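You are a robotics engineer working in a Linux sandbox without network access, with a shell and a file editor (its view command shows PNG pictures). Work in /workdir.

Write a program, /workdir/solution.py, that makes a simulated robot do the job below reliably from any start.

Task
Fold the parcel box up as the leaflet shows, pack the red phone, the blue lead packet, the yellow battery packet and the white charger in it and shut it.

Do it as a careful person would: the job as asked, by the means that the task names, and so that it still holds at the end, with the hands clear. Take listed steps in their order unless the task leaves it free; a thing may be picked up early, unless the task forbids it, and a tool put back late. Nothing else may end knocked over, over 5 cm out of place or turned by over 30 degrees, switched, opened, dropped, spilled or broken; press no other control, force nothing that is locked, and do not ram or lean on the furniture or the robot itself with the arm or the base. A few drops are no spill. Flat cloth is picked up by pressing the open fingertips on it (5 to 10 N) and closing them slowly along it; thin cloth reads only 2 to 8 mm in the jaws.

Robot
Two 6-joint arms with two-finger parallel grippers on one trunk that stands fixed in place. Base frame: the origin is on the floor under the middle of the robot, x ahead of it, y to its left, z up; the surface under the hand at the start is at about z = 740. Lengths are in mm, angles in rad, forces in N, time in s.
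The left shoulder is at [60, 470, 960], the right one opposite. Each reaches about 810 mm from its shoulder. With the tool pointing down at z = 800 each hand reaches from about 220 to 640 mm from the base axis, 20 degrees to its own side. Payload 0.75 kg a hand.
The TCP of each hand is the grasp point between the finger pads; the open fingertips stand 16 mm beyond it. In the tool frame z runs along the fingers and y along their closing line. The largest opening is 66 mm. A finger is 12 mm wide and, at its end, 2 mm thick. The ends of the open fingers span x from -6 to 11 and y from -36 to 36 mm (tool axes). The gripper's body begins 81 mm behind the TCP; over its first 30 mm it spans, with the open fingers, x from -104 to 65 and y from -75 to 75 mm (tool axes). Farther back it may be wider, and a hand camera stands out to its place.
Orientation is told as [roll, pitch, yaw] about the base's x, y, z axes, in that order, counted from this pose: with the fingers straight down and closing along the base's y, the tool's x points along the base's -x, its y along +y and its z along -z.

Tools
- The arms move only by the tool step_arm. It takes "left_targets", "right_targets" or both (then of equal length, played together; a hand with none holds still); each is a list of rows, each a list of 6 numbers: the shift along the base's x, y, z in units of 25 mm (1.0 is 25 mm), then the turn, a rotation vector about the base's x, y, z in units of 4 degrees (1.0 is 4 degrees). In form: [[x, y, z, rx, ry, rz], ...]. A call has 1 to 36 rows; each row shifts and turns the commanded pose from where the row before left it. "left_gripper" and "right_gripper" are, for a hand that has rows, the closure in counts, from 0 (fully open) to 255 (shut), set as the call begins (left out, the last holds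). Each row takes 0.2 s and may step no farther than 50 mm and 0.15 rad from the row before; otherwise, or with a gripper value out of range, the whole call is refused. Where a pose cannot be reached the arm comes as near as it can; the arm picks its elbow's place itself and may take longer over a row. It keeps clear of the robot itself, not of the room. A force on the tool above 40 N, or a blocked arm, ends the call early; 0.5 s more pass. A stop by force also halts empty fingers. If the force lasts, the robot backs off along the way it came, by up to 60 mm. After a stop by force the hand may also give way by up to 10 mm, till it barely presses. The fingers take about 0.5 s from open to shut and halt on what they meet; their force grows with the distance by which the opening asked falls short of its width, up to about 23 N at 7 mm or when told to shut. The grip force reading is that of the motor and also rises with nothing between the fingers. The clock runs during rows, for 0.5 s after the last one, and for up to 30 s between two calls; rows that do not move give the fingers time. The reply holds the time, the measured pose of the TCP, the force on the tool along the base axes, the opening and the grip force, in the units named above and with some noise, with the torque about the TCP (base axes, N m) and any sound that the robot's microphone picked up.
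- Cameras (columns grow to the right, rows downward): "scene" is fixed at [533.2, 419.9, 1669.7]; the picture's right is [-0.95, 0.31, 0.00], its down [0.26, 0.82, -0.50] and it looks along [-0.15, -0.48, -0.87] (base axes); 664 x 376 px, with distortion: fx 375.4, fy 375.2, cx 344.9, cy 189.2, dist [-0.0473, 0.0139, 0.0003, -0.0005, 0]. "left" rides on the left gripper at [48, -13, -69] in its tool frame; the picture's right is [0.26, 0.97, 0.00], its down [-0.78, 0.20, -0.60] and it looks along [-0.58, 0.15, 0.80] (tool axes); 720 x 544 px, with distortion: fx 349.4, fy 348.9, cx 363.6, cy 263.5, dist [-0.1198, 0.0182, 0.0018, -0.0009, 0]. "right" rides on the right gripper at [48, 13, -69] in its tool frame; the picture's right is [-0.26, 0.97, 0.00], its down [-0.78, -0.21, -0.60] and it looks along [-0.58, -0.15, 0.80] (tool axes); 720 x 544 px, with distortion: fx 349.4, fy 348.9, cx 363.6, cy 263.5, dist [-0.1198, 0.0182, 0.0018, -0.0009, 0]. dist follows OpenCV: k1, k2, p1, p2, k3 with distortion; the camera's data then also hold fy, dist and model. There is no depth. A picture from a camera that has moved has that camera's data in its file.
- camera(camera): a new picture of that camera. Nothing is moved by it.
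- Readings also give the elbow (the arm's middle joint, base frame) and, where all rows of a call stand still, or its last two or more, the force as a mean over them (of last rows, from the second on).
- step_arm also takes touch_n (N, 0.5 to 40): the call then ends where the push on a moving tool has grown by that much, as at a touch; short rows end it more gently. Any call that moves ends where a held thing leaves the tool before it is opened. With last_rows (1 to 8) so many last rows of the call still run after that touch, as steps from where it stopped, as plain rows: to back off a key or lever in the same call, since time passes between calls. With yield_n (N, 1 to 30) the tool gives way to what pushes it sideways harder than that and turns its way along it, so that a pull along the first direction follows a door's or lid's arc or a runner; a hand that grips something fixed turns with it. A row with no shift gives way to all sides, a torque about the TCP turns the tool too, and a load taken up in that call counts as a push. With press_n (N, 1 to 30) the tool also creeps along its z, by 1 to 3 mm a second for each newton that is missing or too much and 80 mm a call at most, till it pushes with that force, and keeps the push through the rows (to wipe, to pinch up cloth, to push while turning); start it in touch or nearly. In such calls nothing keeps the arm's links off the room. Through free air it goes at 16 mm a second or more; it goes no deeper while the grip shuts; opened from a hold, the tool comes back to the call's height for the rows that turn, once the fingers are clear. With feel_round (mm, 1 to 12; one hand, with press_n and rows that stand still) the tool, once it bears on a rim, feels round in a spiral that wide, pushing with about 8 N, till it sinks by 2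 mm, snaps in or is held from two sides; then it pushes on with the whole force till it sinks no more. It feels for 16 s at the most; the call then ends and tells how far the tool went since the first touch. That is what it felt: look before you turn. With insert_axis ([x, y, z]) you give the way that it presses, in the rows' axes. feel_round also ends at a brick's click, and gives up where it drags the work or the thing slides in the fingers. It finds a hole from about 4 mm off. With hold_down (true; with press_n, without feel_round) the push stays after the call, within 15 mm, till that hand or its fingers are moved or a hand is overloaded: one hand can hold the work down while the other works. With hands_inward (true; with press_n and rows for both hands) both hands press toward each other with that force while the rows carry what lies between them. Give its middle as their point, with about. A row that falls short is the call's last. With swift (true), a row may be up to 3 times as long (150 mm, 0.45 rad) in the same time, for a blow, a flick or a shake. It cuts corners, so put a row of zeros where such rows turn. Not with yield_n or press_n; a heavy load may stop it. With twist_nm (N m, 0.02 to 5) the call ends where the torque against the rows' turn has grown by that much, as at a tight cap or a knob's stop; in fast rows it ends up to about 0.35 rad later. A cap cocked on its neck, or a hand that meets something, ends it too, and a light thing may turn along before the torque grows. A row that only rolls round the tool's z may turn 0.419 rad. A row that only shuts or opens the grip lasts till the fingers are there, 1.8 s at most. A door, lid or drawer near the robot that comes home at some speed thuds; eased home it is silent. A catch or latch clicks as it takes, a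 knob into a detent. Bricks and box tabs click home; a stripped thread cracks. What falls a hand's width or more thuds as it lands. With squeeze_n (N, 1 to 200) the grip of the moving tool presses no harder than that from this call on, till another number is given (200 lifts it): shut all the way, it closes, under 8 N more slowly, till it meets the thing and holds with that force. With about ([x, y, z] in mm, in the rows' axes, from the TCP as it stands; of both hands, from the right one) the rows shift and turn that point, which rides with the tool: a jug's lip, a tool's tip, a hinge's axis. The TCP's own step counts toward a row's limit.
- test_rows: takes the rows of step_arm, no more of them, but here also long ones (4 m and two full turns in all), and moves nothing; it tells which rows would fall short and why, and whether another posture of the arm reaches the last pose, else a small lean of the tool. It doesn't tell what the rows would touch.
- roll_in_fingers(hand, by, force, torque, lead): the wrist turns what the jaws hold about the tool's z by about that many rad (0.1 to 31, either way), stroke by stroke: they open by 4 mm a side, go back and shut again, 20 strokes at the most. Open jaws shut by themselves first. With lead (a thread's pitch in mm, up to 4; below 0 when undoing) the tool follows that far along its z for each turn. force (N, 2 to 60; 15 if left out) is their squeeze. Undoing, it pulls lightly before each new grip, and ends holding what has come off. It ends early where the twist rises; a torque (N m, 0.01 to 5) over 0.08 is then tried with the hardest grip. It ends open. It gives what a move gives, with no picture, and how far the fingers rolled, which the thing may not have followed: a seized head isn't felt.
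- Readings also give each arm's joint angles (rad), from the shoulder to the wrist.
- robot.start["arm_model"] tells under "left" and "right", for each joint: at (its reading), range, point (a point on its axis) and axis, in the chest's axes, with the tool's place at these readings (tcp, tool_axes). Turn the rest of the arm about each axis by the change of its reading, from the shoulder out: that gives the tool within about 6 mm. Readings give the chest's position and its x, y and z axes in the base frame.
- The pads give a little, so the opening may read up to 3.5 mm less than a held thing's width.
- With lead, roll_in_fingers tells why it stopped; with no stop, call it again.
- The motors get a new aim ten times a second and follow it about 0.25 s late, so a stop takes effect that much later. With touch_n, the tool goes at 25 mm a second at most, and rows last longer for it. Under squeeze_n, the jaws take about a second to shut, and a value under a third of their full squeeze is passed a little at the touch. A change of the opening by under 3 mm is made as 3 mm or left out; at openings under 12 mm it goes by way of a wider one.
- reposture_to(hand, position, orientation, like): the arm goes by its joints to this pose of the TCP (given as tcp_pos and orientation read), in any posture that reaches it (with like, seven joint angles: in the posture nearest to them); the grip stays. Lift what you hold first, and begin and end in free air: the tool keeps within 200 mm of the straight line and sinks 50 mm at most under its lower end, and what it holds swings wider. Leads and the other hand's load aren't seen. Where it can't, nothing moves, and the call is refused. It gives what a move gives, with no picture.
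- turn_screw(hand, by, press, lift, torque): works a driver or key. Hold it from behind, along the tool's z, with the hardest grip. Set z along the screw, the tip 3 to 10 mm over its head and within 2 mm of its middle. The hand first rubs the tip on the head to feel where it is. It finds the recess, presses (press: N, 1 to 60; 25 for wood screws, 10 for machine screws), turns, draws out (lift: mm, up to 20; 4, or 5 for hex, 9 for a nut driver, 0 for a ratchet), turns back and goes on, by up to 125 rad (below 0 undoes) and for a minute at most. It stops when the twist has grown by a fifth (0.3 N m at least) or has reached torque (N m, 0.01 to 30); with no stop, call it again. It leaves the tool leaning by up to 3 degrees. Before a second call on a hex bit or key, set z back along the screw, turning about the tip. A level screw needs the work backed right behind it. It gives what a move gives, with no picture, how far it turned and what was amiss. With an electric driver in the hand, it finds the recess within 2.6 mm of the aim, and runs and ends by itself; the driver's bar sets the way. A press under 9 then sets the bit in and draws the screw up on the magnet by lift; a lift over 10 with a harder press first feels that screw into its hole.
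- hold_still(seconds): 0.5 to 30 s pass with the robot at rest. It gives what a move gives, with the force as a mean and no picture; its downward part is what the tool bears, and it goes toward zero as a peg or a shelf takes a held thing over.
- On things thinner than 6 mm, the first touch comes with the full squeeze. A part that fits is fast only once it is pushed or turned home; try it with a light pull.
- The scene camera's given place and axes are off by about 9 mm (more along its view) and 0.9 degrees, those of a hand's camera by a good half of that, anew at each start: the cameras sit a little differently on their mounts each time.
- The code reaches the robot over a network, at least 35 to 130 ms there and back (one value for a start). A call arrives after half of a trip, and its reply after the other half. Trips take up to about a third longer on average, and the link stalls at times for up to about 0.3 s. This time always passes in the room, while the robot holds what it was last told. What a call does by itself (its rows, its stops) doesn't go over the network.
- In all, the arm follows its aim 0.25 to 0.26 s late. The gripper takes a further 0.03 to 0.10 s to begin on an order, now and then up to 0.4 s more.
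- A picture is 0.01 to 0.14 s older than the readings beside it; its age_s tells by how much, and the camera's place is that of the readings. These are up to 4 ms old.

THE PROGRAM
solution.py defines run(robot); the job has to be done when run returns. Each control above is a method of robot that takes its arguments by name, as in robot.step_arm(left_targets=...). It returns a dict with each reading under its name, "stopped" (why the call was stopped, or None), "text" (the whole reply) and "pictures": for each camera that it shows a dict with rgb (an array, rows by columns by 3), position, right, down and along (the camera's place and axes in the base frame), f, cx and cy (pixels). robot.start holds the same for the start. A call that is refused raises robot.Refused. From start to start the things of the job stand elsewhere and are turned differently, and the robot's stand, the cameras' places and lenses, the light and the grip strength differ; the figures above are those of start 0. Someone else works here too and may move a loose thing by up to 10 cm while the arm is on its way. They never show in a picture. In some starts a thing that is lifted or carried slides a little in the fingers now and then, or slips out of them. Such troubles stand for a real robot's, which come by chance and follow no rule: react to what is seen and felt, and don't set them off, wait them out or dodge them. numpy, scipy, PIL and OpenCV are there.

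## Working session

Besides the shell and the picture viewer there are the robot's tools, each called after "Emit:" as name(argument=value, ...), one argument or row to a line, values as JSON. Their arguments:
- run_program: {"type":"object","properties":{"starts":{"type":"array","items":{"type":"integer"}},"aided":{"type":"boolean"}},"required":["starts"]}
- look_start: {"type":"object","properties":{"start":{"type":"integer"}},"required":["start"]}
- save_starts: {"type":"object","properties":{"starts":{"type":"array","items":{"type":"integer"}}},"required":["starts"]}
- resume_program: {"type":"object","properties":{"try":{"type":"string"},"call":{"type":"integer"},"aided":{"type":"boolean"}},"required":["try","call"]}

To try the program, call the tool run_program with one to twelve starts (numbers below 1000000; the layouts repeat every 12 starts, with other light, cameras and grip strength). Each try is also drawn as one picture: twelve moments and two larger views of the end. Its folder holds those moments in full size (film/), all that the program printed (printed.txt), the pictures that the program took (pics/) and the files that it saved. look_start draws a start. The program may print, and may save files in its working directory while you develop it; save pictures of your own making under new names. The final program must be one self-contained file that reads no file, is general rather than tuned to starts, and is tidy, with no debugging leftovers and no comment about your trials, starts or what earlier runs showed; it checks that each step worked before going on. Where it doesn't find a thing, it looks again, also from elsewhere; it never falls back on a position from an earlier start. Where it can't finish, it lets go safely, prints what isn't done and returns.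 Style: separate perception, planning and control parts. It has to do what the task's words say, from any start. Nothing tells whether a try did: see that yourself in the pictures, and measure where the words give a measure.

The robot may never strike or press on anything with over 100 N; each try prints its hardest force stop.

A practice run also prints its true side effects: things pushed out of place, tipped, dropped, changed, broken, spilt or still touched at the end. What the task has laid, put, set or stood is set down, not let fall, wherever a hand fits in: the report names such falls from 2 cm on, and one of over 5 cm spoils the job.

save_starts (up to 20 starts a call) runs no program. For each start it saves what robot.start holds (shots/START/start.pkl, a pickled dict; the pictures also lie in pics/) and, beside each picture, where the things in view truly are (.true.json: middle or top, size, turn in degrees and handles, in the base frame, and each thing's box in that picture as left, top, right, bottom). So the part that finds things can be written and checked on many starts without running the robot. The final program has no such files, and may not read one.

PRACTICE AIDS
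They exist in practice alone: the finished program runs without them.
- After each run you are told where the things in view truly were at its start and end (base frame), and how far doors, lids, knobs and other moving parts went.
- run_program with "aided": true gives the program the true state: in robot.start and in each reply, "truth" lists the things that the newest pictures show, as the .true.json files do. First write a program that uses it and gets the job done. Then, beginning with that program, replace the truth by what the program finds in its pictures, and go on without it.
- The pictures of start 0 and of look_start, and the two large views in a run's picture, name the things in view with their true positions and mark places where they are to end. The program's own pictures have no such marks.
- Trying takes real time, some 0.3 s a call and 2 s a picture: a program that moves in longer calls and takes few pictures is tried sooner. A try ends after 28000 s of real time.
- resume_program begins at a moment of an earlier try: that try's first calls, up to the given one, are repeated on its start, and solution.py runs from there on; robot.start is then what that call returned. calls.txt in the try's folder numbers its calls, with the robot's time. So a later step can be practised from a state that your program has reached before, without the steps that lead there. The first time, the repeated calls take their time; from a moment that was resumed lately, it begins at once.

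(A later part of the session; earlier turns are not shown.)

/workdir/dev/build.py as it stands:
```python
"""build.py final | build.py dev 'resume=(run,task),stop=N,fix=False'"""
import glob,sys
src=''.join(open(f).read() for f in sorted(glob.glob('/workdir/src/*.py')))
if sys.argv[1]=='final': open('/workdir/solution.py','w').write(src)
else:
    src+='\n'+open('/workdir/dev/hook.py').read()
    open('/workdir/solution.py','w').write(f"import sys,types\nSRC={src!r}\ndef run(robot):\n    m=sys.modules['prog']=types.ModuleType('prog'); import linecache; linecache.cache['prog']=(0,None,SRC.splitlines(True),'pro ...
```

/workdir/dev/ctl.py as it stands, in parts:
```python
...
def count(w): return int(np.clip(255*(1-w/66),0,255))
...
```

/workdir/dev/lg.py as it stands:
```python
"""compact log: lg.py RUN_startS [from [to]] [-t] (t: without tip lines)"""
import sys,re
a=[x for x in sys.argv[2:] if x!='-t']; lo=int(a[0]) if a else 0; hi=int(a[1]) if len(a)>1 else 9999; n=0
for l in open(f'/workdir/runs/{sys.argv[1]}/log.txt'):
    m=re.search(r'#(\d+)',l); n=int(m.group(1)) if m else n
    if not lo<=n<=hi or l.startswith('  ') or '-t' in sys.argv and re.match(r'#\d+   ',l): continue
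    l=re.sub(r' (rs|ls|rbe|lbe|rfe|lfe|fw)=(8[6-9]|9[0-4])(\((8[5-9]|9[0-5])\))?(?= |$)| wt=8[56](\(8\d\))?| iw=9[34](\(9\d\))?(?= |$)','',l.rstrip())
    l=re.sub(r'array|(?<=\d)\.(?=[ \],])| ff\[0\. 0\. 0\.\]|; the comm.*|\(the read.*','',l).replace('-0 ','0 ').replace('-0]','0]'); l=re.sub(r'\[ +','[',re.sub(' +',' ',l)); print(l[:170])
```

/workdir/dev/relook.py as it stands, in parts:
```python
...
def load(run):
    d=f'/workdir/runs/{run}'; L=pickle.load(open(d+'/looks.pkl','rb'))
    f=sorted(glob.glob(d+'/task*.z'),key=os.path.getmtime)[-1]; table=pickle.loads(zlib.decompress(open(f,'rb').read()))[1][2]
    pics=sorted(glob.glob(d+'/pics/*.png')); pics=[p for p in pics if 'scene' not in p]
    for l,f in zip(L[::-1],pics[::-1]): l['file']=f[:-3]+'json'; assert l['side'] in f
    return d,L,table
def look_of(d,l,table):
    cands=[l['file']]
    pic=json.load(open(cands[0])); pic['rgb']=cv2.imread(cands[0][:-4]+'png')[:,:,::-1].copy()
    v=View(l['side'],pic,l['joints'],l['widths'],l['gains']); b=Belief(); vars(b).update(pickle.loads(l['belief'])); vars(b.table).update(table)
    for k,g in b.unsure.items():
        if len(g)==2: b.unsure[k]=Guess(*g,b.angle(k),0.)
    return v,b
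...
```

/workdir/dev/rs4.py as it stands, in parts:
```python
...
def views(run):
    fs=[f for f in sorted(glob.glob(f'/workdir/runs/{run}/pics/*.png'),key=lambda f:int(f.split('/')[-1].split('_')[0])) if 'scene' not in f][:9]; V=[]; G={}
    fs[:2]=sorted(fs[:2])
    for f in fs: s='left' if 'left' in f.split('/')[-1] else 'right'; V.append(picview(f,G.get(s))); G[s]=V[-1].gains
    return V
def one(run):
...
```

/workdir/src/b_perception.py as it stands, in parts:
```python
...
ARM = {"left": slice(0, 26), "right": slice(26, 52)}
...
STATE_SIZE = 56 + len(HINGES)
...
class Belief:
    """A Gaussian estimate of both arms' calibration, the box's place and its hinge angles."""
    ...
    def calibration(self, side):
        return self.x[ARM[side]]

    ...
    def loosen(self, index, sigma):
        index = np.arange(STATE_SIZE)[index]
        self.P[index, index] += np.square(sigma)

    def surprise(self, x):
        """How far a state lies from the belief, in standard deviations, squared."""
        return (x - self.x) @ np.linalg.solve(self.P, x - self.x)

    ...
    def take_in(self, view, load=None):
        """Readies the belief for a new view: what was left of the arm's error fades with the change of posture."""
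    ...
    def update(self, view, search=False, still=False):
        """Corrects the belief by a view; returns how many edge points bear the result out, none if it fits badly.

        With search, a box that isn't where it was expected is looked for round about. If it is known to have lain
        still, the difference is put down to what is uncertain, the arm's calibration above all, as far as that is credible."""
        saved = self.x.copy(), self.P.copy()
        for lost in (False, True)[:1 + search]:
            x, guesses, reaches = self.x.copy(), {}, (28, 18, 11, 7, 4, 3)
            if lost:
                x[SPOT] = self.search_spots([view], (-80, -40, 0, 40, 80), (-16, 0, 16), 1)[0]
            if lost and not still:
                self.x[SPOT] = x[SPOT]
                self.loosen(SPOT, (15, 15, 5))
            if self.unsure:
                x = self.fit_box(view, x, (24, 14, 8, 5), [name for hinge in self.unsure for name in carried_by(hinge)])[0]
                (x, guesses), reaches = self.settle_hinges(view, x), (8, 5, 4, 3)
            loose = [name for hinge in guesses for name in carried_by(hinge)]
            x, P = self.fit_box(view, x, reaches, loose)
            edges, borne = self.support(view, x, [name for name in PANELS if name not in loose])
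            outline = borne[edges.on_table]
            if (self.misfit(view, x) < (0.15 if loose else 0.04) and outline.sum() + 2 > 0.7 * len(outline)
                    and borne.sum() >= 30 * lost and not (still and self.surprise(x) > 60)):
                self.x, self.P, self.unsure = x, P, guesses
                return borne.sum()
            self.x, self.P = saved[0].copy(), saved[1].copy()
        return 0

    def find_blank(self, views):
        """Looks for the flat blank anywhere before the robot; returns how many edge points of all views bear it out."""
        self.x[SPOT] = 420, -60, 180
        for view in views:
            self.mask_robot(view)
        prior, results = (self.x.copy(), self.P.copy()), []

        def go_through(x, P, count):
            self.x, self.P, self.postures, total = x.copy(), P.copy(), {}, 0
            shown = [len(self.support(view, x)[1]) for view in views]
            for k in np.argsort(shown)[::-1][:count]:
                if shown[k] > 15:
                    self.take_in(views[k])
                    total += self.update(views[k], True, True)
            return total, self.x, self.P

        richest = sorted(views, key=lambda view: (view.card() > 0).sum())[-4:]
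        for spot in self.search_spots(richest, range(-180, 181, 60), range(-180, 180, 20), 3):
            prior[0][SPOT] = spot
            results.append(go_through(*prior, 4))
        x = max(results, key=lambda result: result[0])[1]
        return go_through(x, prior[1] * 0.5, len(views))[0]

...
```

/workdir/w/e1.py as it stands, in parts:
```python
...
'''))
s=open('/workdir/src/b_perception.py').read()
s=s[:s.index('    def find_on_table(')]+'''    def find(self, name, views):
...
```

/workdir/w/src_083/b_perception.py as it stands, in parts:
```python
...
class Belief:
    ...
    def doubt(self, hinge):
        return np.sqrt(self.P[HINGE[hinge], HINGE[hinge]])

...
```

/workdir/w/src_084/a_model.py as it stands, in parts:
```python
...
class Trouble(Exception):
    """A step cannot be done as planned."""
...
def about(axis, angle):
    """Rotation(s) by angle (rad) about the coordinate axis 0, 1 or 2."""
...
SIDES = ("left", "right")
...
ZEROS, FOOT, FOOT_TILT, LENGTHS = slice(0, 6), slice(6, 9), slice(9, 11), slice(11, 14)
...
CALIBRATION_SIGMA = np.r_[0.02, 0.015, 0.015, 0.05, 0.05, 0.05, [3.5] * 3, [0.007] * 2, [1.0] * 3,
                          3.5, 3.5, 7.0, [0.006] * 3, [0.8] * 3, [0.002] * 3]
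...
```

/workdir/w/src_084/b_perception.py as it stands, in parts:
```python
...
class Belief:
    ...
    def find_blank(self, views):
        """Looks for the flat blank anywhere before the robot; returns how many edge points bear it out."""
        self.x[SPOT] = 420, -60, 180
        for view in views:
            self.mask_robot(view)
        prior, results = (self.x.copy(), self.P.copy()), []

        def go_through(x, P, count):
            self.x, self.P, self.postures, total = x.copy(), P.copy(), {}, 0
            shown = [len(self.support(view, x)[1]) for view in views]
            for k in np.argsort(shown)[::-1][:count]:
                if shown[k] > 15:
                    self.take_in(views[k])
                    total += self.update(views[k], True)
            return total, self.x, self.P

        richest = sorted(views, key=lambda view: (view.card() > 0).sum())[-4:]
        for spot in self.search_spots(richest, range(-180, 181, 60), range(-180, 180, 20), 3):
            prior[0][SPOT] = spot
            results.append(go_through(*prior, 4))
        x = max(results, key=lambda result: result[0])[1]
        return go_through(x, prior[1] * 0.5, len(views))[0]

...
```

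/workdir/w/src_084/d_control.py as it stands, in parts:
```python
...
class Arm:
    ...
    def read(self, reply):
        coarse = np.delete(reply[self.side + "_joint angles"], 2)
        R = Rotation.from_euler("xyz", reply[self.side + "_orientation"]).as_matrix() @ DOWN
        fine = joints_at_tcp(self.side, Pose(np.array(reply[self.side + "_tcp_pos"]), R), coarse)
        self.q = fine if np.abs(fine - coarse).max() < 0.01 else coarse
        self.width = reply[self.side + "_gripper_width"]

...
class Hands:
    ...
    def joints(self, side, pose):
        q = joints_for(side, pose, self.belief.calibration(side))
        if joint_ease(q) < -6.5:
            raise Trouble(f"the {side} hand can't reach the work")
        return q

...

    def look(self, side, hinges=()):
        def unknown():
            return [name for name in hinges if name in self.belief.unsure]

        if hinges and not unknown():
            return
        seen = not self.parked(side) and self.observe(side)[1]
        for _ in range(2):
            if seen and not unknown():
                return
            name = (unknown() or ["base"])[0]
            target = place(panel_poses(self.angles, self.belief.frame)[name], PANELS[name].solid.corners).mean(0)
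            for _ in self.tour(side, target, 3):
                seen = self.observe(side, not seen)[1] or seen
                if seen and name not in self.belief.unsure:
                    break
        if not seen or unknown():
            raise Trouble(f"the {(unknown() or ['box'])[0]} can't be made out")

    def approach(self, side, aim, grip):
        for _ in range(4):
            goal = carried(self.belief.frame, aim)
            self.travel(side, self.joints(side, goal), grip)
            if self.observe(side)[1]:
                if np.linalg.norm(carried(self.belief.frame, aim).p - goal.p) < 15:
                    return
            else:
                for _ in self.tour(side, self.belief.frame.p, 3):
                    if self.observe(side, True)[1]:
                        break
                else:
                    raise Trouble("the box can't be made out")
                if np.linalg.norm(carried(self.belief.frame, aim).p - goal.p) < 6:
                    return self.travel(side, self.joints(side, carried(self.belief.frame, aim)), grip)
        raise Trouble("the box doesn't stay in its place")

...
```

```bash
cd /workdir && cat runs/083_start100/printed.txt runs/073_start34/printed.txt; for r in 081_start73:243 081_start76:261 082_start85:228 082_start90:268 081_start81:231; do n=${r#*:}; echo "--- $r"; python dev/lg.py ${r%:*} $((n-14)) $((n+3)) | cut -c1-130; done
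```

```text
Trying again: the left wing can't be made out.
Trying again: the right hand can't reach the work.
The box is packed and shut.
Trying again: stopped in row 7 (left hand): the held thing left the tool.
Trying again: the left front ear can't be made out.
The box is packed and shut.
--- 081_start73:243
#229 r [92 -77 59] e[4 -1 -1] F[3 1 27] ff[0 0 -22] w0 g20
#230 r [88 -36 91] e[0 0 0] F[-4 -10 -3] w0 g19
#232 l [-16 -80 113] e[-1 -2 -3] F[1 -3 -5] w30 g0
#233 look l ok d[-6 3 0] wt=87
== 10 raise the back wall #233 t689
#235 look l ok d[-4 2 0] wt=87
#236 l [1 10 10] e[1 1 -1] F[7 -8 3] w66 g0
#237 l [0 10 4] e[0 0 0] F[-11 14 20] ff[0 0 -19] w66 g0
#237 hold [('left', 'base', 0, 8, 90, 33, 180)] [434 -31 184]
#239 look r ok d[-3 4 1] wt=87
#240 r [-3 313 10] e[0 0 1] F[-3 0 3] w66 g0
#241 r [-3 313 2] e[0 0 1] F[-5 -1 22] ff[0 0 -20] w66 g0
#242 r [-3 309 2] e[0 -1 1] F[4 6 22] ff[0 -4 -22] w56 g15
#243 ! stopped in row 12 (left hand): the force on the tool passed its limit at 40 N 
#243 r [-3 309 17] e[1 6 0] F[2 3 4] ff[0 -3 -18] w42 g9
#243 TROUBLE stopped in row 12 (left hand): the force on the tool passed its limit at 40 N
#244 l [1 -40 75] e[1 -1 -5] F[-7 8 -4] w66 g0
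#245 r [-1 258 91] e[2 -2 -2] F[2 2 -5] w66 g0
#246 look l ok d[-4 3 0] wt=87 flap=15(-0)
--- 081_start76:261
#247 r [90 -76 56] e[2 0 -3] F[0 -1 23] ff[0 0 -22] w0 g17
#248 r [87 -36 92] e[-1 -1 1] F[-4 -12 -2] w0 g17
#250 l [-15 -81 113] e[0 -2 -3] F[1 0 -5] w30 g0
#251 look l ok d[6 -1 0]
== 10 raise the back wall #251 t717
#253 look l ok d[7 -2 0]
#254 l [0 8 9] e[0 -1 -3] F[9 -7 4] w66 g0
#255 l [-2 9 4] e[-2 -1 0] F[-6 7 19] ff[0 0 -19] w66 g0
#255 hold [('left', 'base', 0, 8, 90, 33, 180)] [419 -10 177]
#257 look r ok d[8 0 0]
#258 r [1 315 7] e[4 1 -2] F[6 3 2] w66 g0
#259 r [-2 313 2] e[1 0 1] F[1 1 25] ff[0 0 -20] w66 g0
#260 r [-2 309 2] e[1 -1 0] F[9 9 26] ff[0 -4 -22] w57 g17
#261 ! stopped in row 11 (left hand): the force on the tool passed its limit at 40 N 
#261 r [-3 309 16] e[1 6 -1] F[0 -1 7] ff[0 -3 -18] w44 g11
#261 TROUBLE stopped in row 11 (left hand): the force on the tool passed its limit at 40 N
#262 l [1 -40 74] e[2 -1 -5] F[-7 7 -4] w66 g0
#263 r [-1 260 91] e[2 -1 -1] F[0 3 -5] w66 g0
#264 look l ok d[8 -1 0] flap=15(-1)
--- 082_start85:228
#214 r [90 -71 49] e[2 3 -11] F[0 0 20] ff[0 0 -22] w0 g23
#215 r [86 -37 90] e[-2 -1 -1] F[-3 -10 -3] w0 g23
#217 l [-15 -80 112] e[0 -2 -4] F[1 -3 -5] w30 g0
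#218 look l ok d[-7 3 1] wt=81(86) iw=98(93)
== 10 raise the back wall #218 t783
#220 look l ok d[-5 1 1] wt=81(86) iw=98(93)
#221 l [1 10 11] e[1 0 0] F[7 -8 3] w66 g0
#222 l [0 10 4] e[0 0 0] F[-10 10 17] ff[0 0 -19] w66 g0
#222 hold [('left', 'base', 0, 8, 90, 33, 180)] [435 -28 182]
#224 look r ok d[-3 3 1] wt=81(86) iw=98(93)
#225 r [-1 314 7] e[2 0 -3] F[5 2 2] w66 g0
#226 r [-1 313 2] e[2 0 1] F[3 1 22] ff[0 0 -20] w66 g0
#227 r [-2 309 2] e[2 -1 1] F[11 8 25] ff[0 -4 -22] w56 g16
#228 ! stopped in row 12 (left hand): the force on the tool passed its limit at 40 N 
#228 r [-1 309 16] e[2 6 -1] F[0 -2 5] ff[0 -3 -18] w44 g13
#228 TROUBLE stopped in row 12 (left hand): the force on the tool passed its limit at 40 N
#229 l [3 -41 74] e[1 -3 -6] F[-8 8 -3] w66 g0
#230 r [-2 260 90] e[1 0 -2] F[0 1 -5] w66 g0
#231 look l ok d[-4 2 1] wt=81(86) iw=98(93) flap=15(-1)
--- 082_start90:268
#254 r [90 -73 57] e[2 1 -2] F[2 -4 24] ff[0 0 -22] w0 g18
#255 r [88 -36 92] e[0 0 0] F[-3 -13 -3] w0 g18
#257 l [-13 -77 114] e[2 1 -3] F[0 1 -5] w30 g0
#258 look l ok d[5 -1 -1] wt=84 iw=96
== 10 raise the back wall #258 t888
#260 look l ok d[5 -2 -1] wt=84 iw=96
#261 l [0 8 11] e[0 -1 -1] F[6 -6 3] w66 g0
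#262 l [0 10 4] e[0 0 0] F[0 2 19] ff[0 0 -19] w66 g0
#262 hold [('left', 'base', 0, 8, 90, 33, 180)] [421 -20 177]
#264 look r ok d[6 -2 -1] wt=84 iw=96
#265 r [-3 313 9] e[0 0 0] F[-2 -1 3] w66 g0
#266 r [-2 314 2] e[1 1 0] F[-5 0 21] ff[0 0 -20] w66 g0
#267 r [-1 310 1] e[2 0 0] F[6 7 21] ff[0 -4 -22] w56 g17
#268 ! stopped in row 10 (left hand): the force on the tool passed its limit at 40 N 
#268 r [-2 311 15] e[1 8 -2] F[-4 -2 6] ff[0 -3 -18] w44 g12
#268 TROUBLE stopped in row 10 (left hand): the force on the tool passed its limit at 40 N
#269 l [2 -40 74] e[2 -1 -5] F[-8 7 -4] w66 g0
#270 r [-1 264 91] e[2 -2 -2] F[1 2 -4] w66 g0
#271 look l ok d[6 -2 0] wt=84 iw=96(93) flap=13(-1)
--- 081_start81:231
#218 l [-16 -80 112] e[-1 -2 -5] F[2 -1 -4] w30 g0
#219 look l ok d[5 1 0] wt=84 iw=95
== 10 raise the back wall #219 t638
#221 look l ok d[5 2 0] wt=84 iw=95
#222 l [1 9 10] e[1 -1 -2] F[4 -5 3] w66 g0
#223 l [-1 10 4] e[-1 0 1] F[-5 7 18] ff[0 0 -19] w66 g0
#223 hold [('left', 'base', 0, 8, 90, 33, 180)] [410 -32 177]
#225 look r ok d[8 3 0] wt=84 iw=95
#226 r [-3 314 9] e[1 1 0] F[-2 -1 4] w66 g0
#227 r [-2 313 2] e[1 -1 1] F[-2 -2 28] ff[0 0 -20] w66 g0
#228 r [-2 309 3] e[1 -1 1] F[5 6 25] ff[0 -4 -22] w57 g17
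#229 r [-3 310 16] e[1 7 -1] F[8 13 21] ff[0 -3 -18] w44 g14
#230 r [-3 314 9] e[0 6 0] F[-3 0 1] ff[0 0 -4] w44 g6
#231 ! stopped in row 2 (left hand): the force on the tool passed its limit at 40 N 
#231 r [-3 315 13] e[0 2 -34] F[5 2 2] w66 g0
#231 TROUBLE stopped in row 2 (left hand): the force on the tool passed its limit at 40 N
#232 l [2 -41 75] e[1 -3 -5] F[-7 9 -3] w66 g0
#233 r [-1 297 96] e[3 1 -4] F[0 1 -5] w66 g0
#234 look l ok d[5 1 0] wt=84 iw=95 flap=16(-1)
```

```bash
cd /workdir && cat > dev/heal.py <<'E'
exec(open('/workdir/dev/relook.py').read().split("if __name__")[0])
d,L,table=load('086_start750005'); L=[l for l in L if l['n']>=58]
for name,idx,k in (('none',slice(0,0),0),('arm .5',slice(0,11),.5),('arm 1',slice(0,11),1),('all .5',slice(0,20),.5)):
    b=look_of(d,L[0],table)[1]; out=[]; bad=0
    for l in L[:22]:
        v=look_of(d,l,table)[0]; b.take_in(v); r=b.update(v,bad>0); bad=0 if r>8 else bad+1
        out.append(f"{l['side'][0]}{r:.0f}")
        if bad==4: b.loosen(np.arange(STATE_SIZE)[ARM[l['side']]][idx],k*CALIBRATION_SIGMA[idx]); bad=0; out.append('*')
    print(name,' '.join(out),b.spot-[407,-144,185],'\n   ',(b.calibration('right')/CALIBRATION_SIGMA)[:20],flush=True)
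E
python dev/heal.py
cat > dev/one.py <<'E'
exec(open('/workdir/dev/rs4.py').read().split("if __name__")[0])
u0=Belief.update
def upd(s,v,*a,**k):
    r=u0(s,v,*a,**k); print(' ',v.side,f'{r:.0f}',s.spot,np.degrees(s.calibration(v.side)[:6])); return r
Belief.update=upd; s0=Belief.surprise
def sur(s,x): r=s0(s,x); print(f"  chi {r:.0f}",end=""); return r
Belief.surprise=sur
rng=np.random.default_rng(int(sys.argv[1].split('start')[1])+int(os.environ.get('SEED',0))); print({s:np.degrees(float(os.environ.get('STRESS',0))*CALIBRATION_SIGMA[:6]*rng.normal(size=6)) for s in SIDES})
one(sys.argv[1])
E
for r in 083_start102 083_start104; do STRESS=1.8 SEED=5 python dev/one.py $r | sed -n '1,5p;14,30p'; done
```

```text
none r0 r0 r0 r0 * l117 r0 r0 r0 r0 * l118 r0 r0 r0 r0 * l119 r0 r0 r0 r0 * l118 r0 r0 [3.7 0.8 0.3] 
    [-0.7 -2.5 -0.9  1.8  0.5 -0.2 -0.   0.7 -0.7 -6.4  0.8 -0.2 -0.5  0.1  0.4  0.9  0.4  4.1 -0.7 -0.6]
arm .5 r0 r0 r0 r0 * l117 r46 r83 r59 r96 l117 r48 r85 r64 r98 l118 r48 r85 r66 r99 l116 r48 r85 [ 4.  -0.6  0.3] 
    [-2.9 -1.6 -1.   2.6  0.8 -1.4  0.9  1.1 -0.6 -3.5  1.6 -0.7 -1.   0.9  0.4  0.7  0.4  2.4 -0.5 -0.2]
arm 1 r0 r0 r0 r0 * l117 r52 r83 r66 r99 l117 r50 r85 r67 r99 l118 r49 r85 r67 r99 l116 r49 r85 [ 4.  -0.1  0.2] 
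    [-2.6 -0.8 -0.6  2.4  0.7 -1.2  1.5  0.9 -0.8 -0.8  1.  -0.5 -0.7  0.4  0.4  0.7  0.4  2.2 -0.5 -0.3]
all .5 r0 r0 r0 r0 * l117 r46 r83 r68 r95 l117 r49 r84 r68 r100 l117 r50 r83 r68 r96 l117 r50 r84 [1.7 0.4 0.2] 
    [-2.5 -1.6 -1.   2.6  0.7 -1.1  1.   0.4 -0.3 -4.   1.3 -0.5 -1.   0.5  1.2  0.2  0.7  1.3 -0.5 -0.5]
{'left': array([ 0.8, -2.9, -0.1,  9.2, -7.8,  3.1]), 'right': array([-1.2,  2.5, -0.7, -3.1,  8.8,  6.8])}
  left 0 [ 309. -243.  172.] [0. 0. 0. 0. 0. 0.]
  chi 15  right 91 [ 330.8 -178.4  170.1] [-0.2 -0.9 -0.7  3.  -7.  -0.3]
  left 0 [ 330.8 -178.4  170.1] [0. 0. 0. 0. 0. 0.]
  chi 23  right 128 [ 351.  -180.8  181.1] [ -0.2  -1.4  -0.6   3.   -7.1 -11.5]
  left 0 [ 351.  -180.8  181.1] [0. 0. 0. 0. 0. 0.]
  left 0 [ 351.  -180.8  181.1] [0. 0. 0. 0. 0. 0.]
  chi 0  right 129 [ 352.2 -181.1  181.2] [ -0.2  -1.4  -0.6   2.9  -7.2 -11.6]
  chi 2  right 98 [ 350.7 -180.1  181. ] [ -0.2  -1.6  -0.5   3.1  -7.1 -11.4]
  chi 2  right 87 [ 351.3 -179.9  181.2] [ -0.2  -1.5  -0.6   3.1  -7.1 -11.5]
  chi 3  right 98 [ 351.5 -179.8  181.3] [ -0.2  -1.6  -0.6   3.1  -7.1 -11.7]
  left 0 [ 351.5 -179.8  181.3] [0. 0. 0. 0. 0. 0.]
  left 0 [ 351.5 -179.8  181.3] [0. 0. 0. 0. 0. 0.]
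  left 0 [ 351.5 -179.8  181.3] [0. 0. 0. 0. 0. 0.]
{'left': array([ 1.7,  1.7,  0. , -6.5,  3.9,  2. ]), 'right': array([-0.5, -0.1, -0.3,  1.6,  1.2, -4.5])}
  left 0 [ 363. -171.  171.] [0. 0. 0. 0. 0. 0.]
  chi 4  right 145 [ 397.8 -159.9  171.8] [ 0.2  0.2  0.1 -2.1 -2.7  0.8]
  left 0 [ 397.8 -159.9  171.8] [0. 0. 0. 0. 0. 0.]
  chi 11  right 123 [ 386.7 -168.3  166. ] [ 0.2  0.5 -0.2 -1.6 -2.4  6.5]
  left 0 [ 386.7 -168.3  166. ] [0. 0. 0. 0. 0. 0.]
  chi 0  right 143 [ 387.5 -166.8  166.1] [ 0.2  0.5 -0.2 -1.6 -2.6  6.6]
  left 0 [ 387.5 -166.8  166.1] [0. 0. 0. 0. 0. 0.]
  chi 4  right 123 [ 386.2 -167.5  165.9] [ 0.2  0.4 -0.1 -1.5 -2.4  6.7]
  chi 10  right 98 [ 386.1 -168.2  166. ] [ 0.2  0.4 -0.2 -1.4 -2.4  6.5]
  chi 5  right 80 [ 386.4 -167.5  166.1] [ 0.2  0.5 -0.3 -1.4 -2.5  6.3]
  chi 22  left 33 [ 389.1 -170.3  165.7] [-0.  -1.2 -0.9  5.6 -5.  -0.5]
```

```bash
cd /workdir && python - <<'E'
def sub(p,a,b):
    s=open(p).read(); assert s.count(a)==1,(p,a,s.count(a)); open(p,'w').write(s.replace(a,b))
sub('src/b_perception.py','''    def surprise(self, x):''','''    def doubt(self, side):
        """Trusts less what has been learnt of an arm's joints and its foot."""
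        self.loosen(slice(ARM[side].start, ARM[side].start + FOOT_TILT.stop), 0.7 * CALIBRATION_SIGMA[:FOOT_TILT.stop])

    def surprise(self, x):''')
sub('src/b_perception.py','''        With search, a box that isn't where it was expected is looked for round about. If it is known to have lain
        still, the difference is put down to what is uncertain, the arm's calibration above all, as far as that is credible."""''',
'''        With search, a box that isn't where it was expected is looked for round about. If it has lain still, the
        difference is put down to the arm's calibration, as far as that is credible."""''')
sub('src/b_perception.py','how many edge points of all views bear it out','how many edge points bear it out')
sub('src/b_perception.py','self.update(views[k], True, True)','self.update(views[k], search=True, still=True)')
sub('src/d_control.py','''        if not seen or unknown():
            raise Trouble(f"the {(unknown() or ['box'])[0]} can't be made out")
''','''        if unknown():
            raise Trouble(f"the {unknown()[0]} can't be made out")
        if not seen:
            raise self.lost_sight(side)
''')
sub('src/d_control.py','''                    raise Trouble("the box can't be made out")
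''','''                    raise self.lost_sight(side)
''')
sub('src/d_control.py','''    def look(self, side, hinges=()):''','''    def lost_sight(self, side):
        """The trouble with a box that fits none of a hand's views. That arm's calibration may be at fault."""
        self.belief.doubt(side)
        return Trouble("the box can't be made out")

    def look(self, side, hinges=()):''')
E
diff -r w/src_084 src; sed -i "s/for name,idx,k in .*/for name in ('doubt',):/; s/b.loosen(np.arange.*CALIBRATION_SIGMA\[idx\]);/b.doubt(l['side']);/" dev/heal.py; python dev/heal.py
python dev/rs4.py w/rs_new.pkl '07[2578]_start*' '08[1-6]_start*' | head -8
```

```text
diff -r w/src_084/b_perception.py src/b_perception.py
444a445,452
>     def doubt(self, side):
>         """Trusts less what has been learnt of an arm's joints and its foot."""
>         self.loosen(slice(ARM[side].start, ARM[side].start + FOOT_TILT.stop), 0.7 * CALIBRATION_SIGMA[:FOOT_TILT.stop])
> 
>     def surprise(self, x):
>         """How far a state lies from the belief, in standard deviations, squared."""
>         return (x - self.x) @ np.linalg.solve(self.P, x - self.x)
> 
668c676
<     def update(self, view, search=False):
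---
>     def update(self, view, search=False, still=False):
671c679,680
<         With search, a box that isn't where it was expected is looked for round about."""
---
>         With search, a box that isn't where it was expected is looked for round about. If it has lain still, the
>         difference is put down to the arm's calibration, as far as that is credible."""
673a683
>             x, guesses, reaches = self.x.copy(), {}, (28, 18, 11, 7, 4, 3)
675c685,687
<                 self.x[SPOT] = self.search_spots([view], (-80, -40, 0, 40, 80), (-16, 0, 16), 1)[0]
---
>                 x[SPOT] = self.search_spots([view], (-80, -40, 0, 40, 80), (-16, 0, 16), 1)[0]
>             if lost and not still:
>                 self.x[SPOT] = x[SPOT]
677d688
<             x, guesses, reaches = self.x, {}, (28, 18, 11, 7, 4, 3)
686c697
<                     and borne.sum() >= 30 * lost):
---
>                     and borne.sum() >= 30 * lost and not (still and self.surprise(x) > 60)):
705c716
<                     total += self.update(views[k], True)
---
>                     total += self.update(views[k], search=True, still=True)
diff -r w/src_084/d_control.py src/d_control.py
314a315,319
>     def lost_sight(self, side):
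>         """The trouble with a box that fits none of a hand's views. That arm's calibration may be at fault."""
>         self.belief.doubt(side)
>         return Trouble("the box can't be made out")
> 
331,332c336,339
<         if not seen or unknown():
<             raise Trouble(f"the {(unknown() or ['box'])[0]} can't be made out")
---
>         if unknown():
>             raise Trouble(f"the {unknown()[0]} can't be made out")
>         if not seen:
>             raise self.lost_sight(side)
346c353
<                     raise Trouble("the box can't be made out")
---
>                     raise self.lost_sight(side)
doubt r0 r0 r0 r0 * l117 r49 r83 r61 r98 l117 r48 r85 r66 r99 l118 r48 r85 r67 r99 l116 r50 r85 [ 4.  -0.4  0.3] 
    [-2.8 -1.3 -0.9  2.5  0.8 -1.4  1.1  1.2 -0.7 -2.4  1.5 -0.6 -0.9  0.7  0.4  0.7  0.4  2.4 -0.5 -0.3]
108 runs; fit pct [81.8 86.  91.9 94.9] err pct [ 4.3  8.3 12.1] t [5.6 6.3]
075_start40 total 761 fit 0.82 e[ 6.   0.7 -0.1] h738.6 zmax 1.5@17 chi 14
084_start6004 total 768 fit 0.84 e[8.1 1.4 0. ] h737.0 zmax 1.2@34 chi 14
077_start52 total 745 fit 0.84 e[ 4.2  2.3 -0.1] h738.5 zmax 1.9@16 chi 23
078_start64 total 736 fit 0.85 e[ 8.1  0.5 -0.1] h737.9 zmax 1.5@43 chi 16
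085_start640000 total 749 fit 0.86 e[ 6.3  0.9 -0.1] h738.1 zmax 1.8@41 chi 18
072_start16 total 747 fit 0.86 e[7.5 0.9 0. ] h737.9 zmax 1.4@44 chi 15
083_start106 total 644 fit 0.86 e[-0.6 -1.2 -0.3] h738.9 zmax 1.3@35 chi 10
/workdir/src/b_perception.py:113: RuntimeWarning: invalid value encountered in cast
  cv2.fillConvexPoly(mask, cv2.convexHull((uv * (8 / step)).astype(np.int32)), 1, shift=3)
```

```bash
cd /workdir; cat > dev/nan.py <<'E'
exec(open('/workdir/dev/rs4.py').read().split("if __name__")[0])
for d in sorted(glob.glob('/workdir/runs/07[2578]_start*')+glob.glob('/workdir/runs/08[1-6]_start*')):
    run=d.split('/')[-1]
    if len(glob.glob(d+'/pics/*.png'))<=20: continue
    V=views(run); bad=[(k,v.side) for k,v in enumerate(V) if not np.isfinite(v.joints[v.side]).all() or not np.isfinite(v.mount.p).all()]
    if bad: print(run,bad)
print('checked')
E
python dev/nan.py; grep -n "def joints_for" -A32 src/a_model.py; grep -l -i warning runs/0[78]*_start*/printed.txt | wc -l
```

```text
078_start67 [(1, 'right')]
checked
179:def joints_for(side, pose, calibration=AS_READ):
180-    """Joint readings, elbow up and wrist bent down, that put the tip at the pose(s); nan out of reach."""
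181-    foot = turn(np.r_[calibration[FOOT_TILT], 0])
182-    R = foot.T @ turn(-calibration[REST_TURN]) @ pose.R
183-    upper, fore, hand = np.array([300, 300, 215.8]) + calibration[LENGTHS]
184-    wrist = (pose.p - calibration[REST] - calibration[FOOT] - SHOULDER[side]) @ foot - hand * R[..., 2]
185-    crank, upper = np.arctan2(LINKS[1, 0], upper), np.hypot(LINKS[1, 0], upper)
186-    bend = ((wrist ** 2).sum(-1) - upper ** 2 - fore ** 2) / (2 * upper * fore)
187-    bend = np.arccos(np.where(np.abs(bend) < 1, bend, np.nan))
188-    swing = np.arctan2(wrist[..., 1], wrist[..., 0])
189-    slope = np.arctan2(np.hypot(wrist[..., 0], wrist[..., 1]), wrist[..., 2])
190-    lift = slope - np.arctan2(fore * np.sin(bend), upper + fore * np.cos(bend)) - crank
191-    M = np.swapaxes(about(2, swing) @ about(1, lift + bend + crank), -1, -2) @ R
192-    s = HANDED[side]
193-    return np.stack([s * swing, lift, bend + crank, s * np.arctan2(M[..., 1, 2], M[..., 0, 2]),
194-                     np.arccos(np.clip(M[..., 2, 2], -1, 1)), s * np.arctan2(M[..., 2, 1], -M[..., 2, 0])],
195-                    -1) - calibration[ZEROS]
196-
197-
198-# ---- hands (tip frame) ----
199-
200-OPEN = 66.0
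201-TIP_BACK, TIP_FRONT, TIP_MIDDLE = -1.7, 8.0, 3.1
202-# Cross sections of a finger: depth behind the tip, x from, x to, y from, y to (y from its pad outward).
203-FINGER_SECTIONS = ((0, TIP_BACK, TIP_FRONT, 0, 3), (40, -16.5, 16.1, 4.2, 20.4), (88, -30, 36, 5, 38))
204-HAND_BODY = [block((-30, -75, -122), (30, 75, -88)), block((-105, -21, -148), (-30, 21, -100)),
205-             block((30, -28, -107), (62, 28, -85)), block((-30, -30, -216), (30, 30, -122))]
206-DECK = block((-200, -610, 770), (195, 610, 833), 200)
207-
208-
209-def finger(sign, sections, spacing=8.0):
210-    return Solid([(x, sign * y, -depth) for depth, *span in sections for x in span[:2] for y in span[2:]], spacing)
211-
0
```

```bash
cd /workdir && python dev/build.py final && cp solution.py w/final_087.py && rm -rf w/src_087 && cp -r src w/src_087 && python -c "
import importlib.util as u
s=u.spec_from_file_location('s','solution.py'); m=u.module_from_spec(s); s.loader.exec_module(m); print('imports', m.run)"
```

```text
imports <function run at 0x7fc1608900e0>
```

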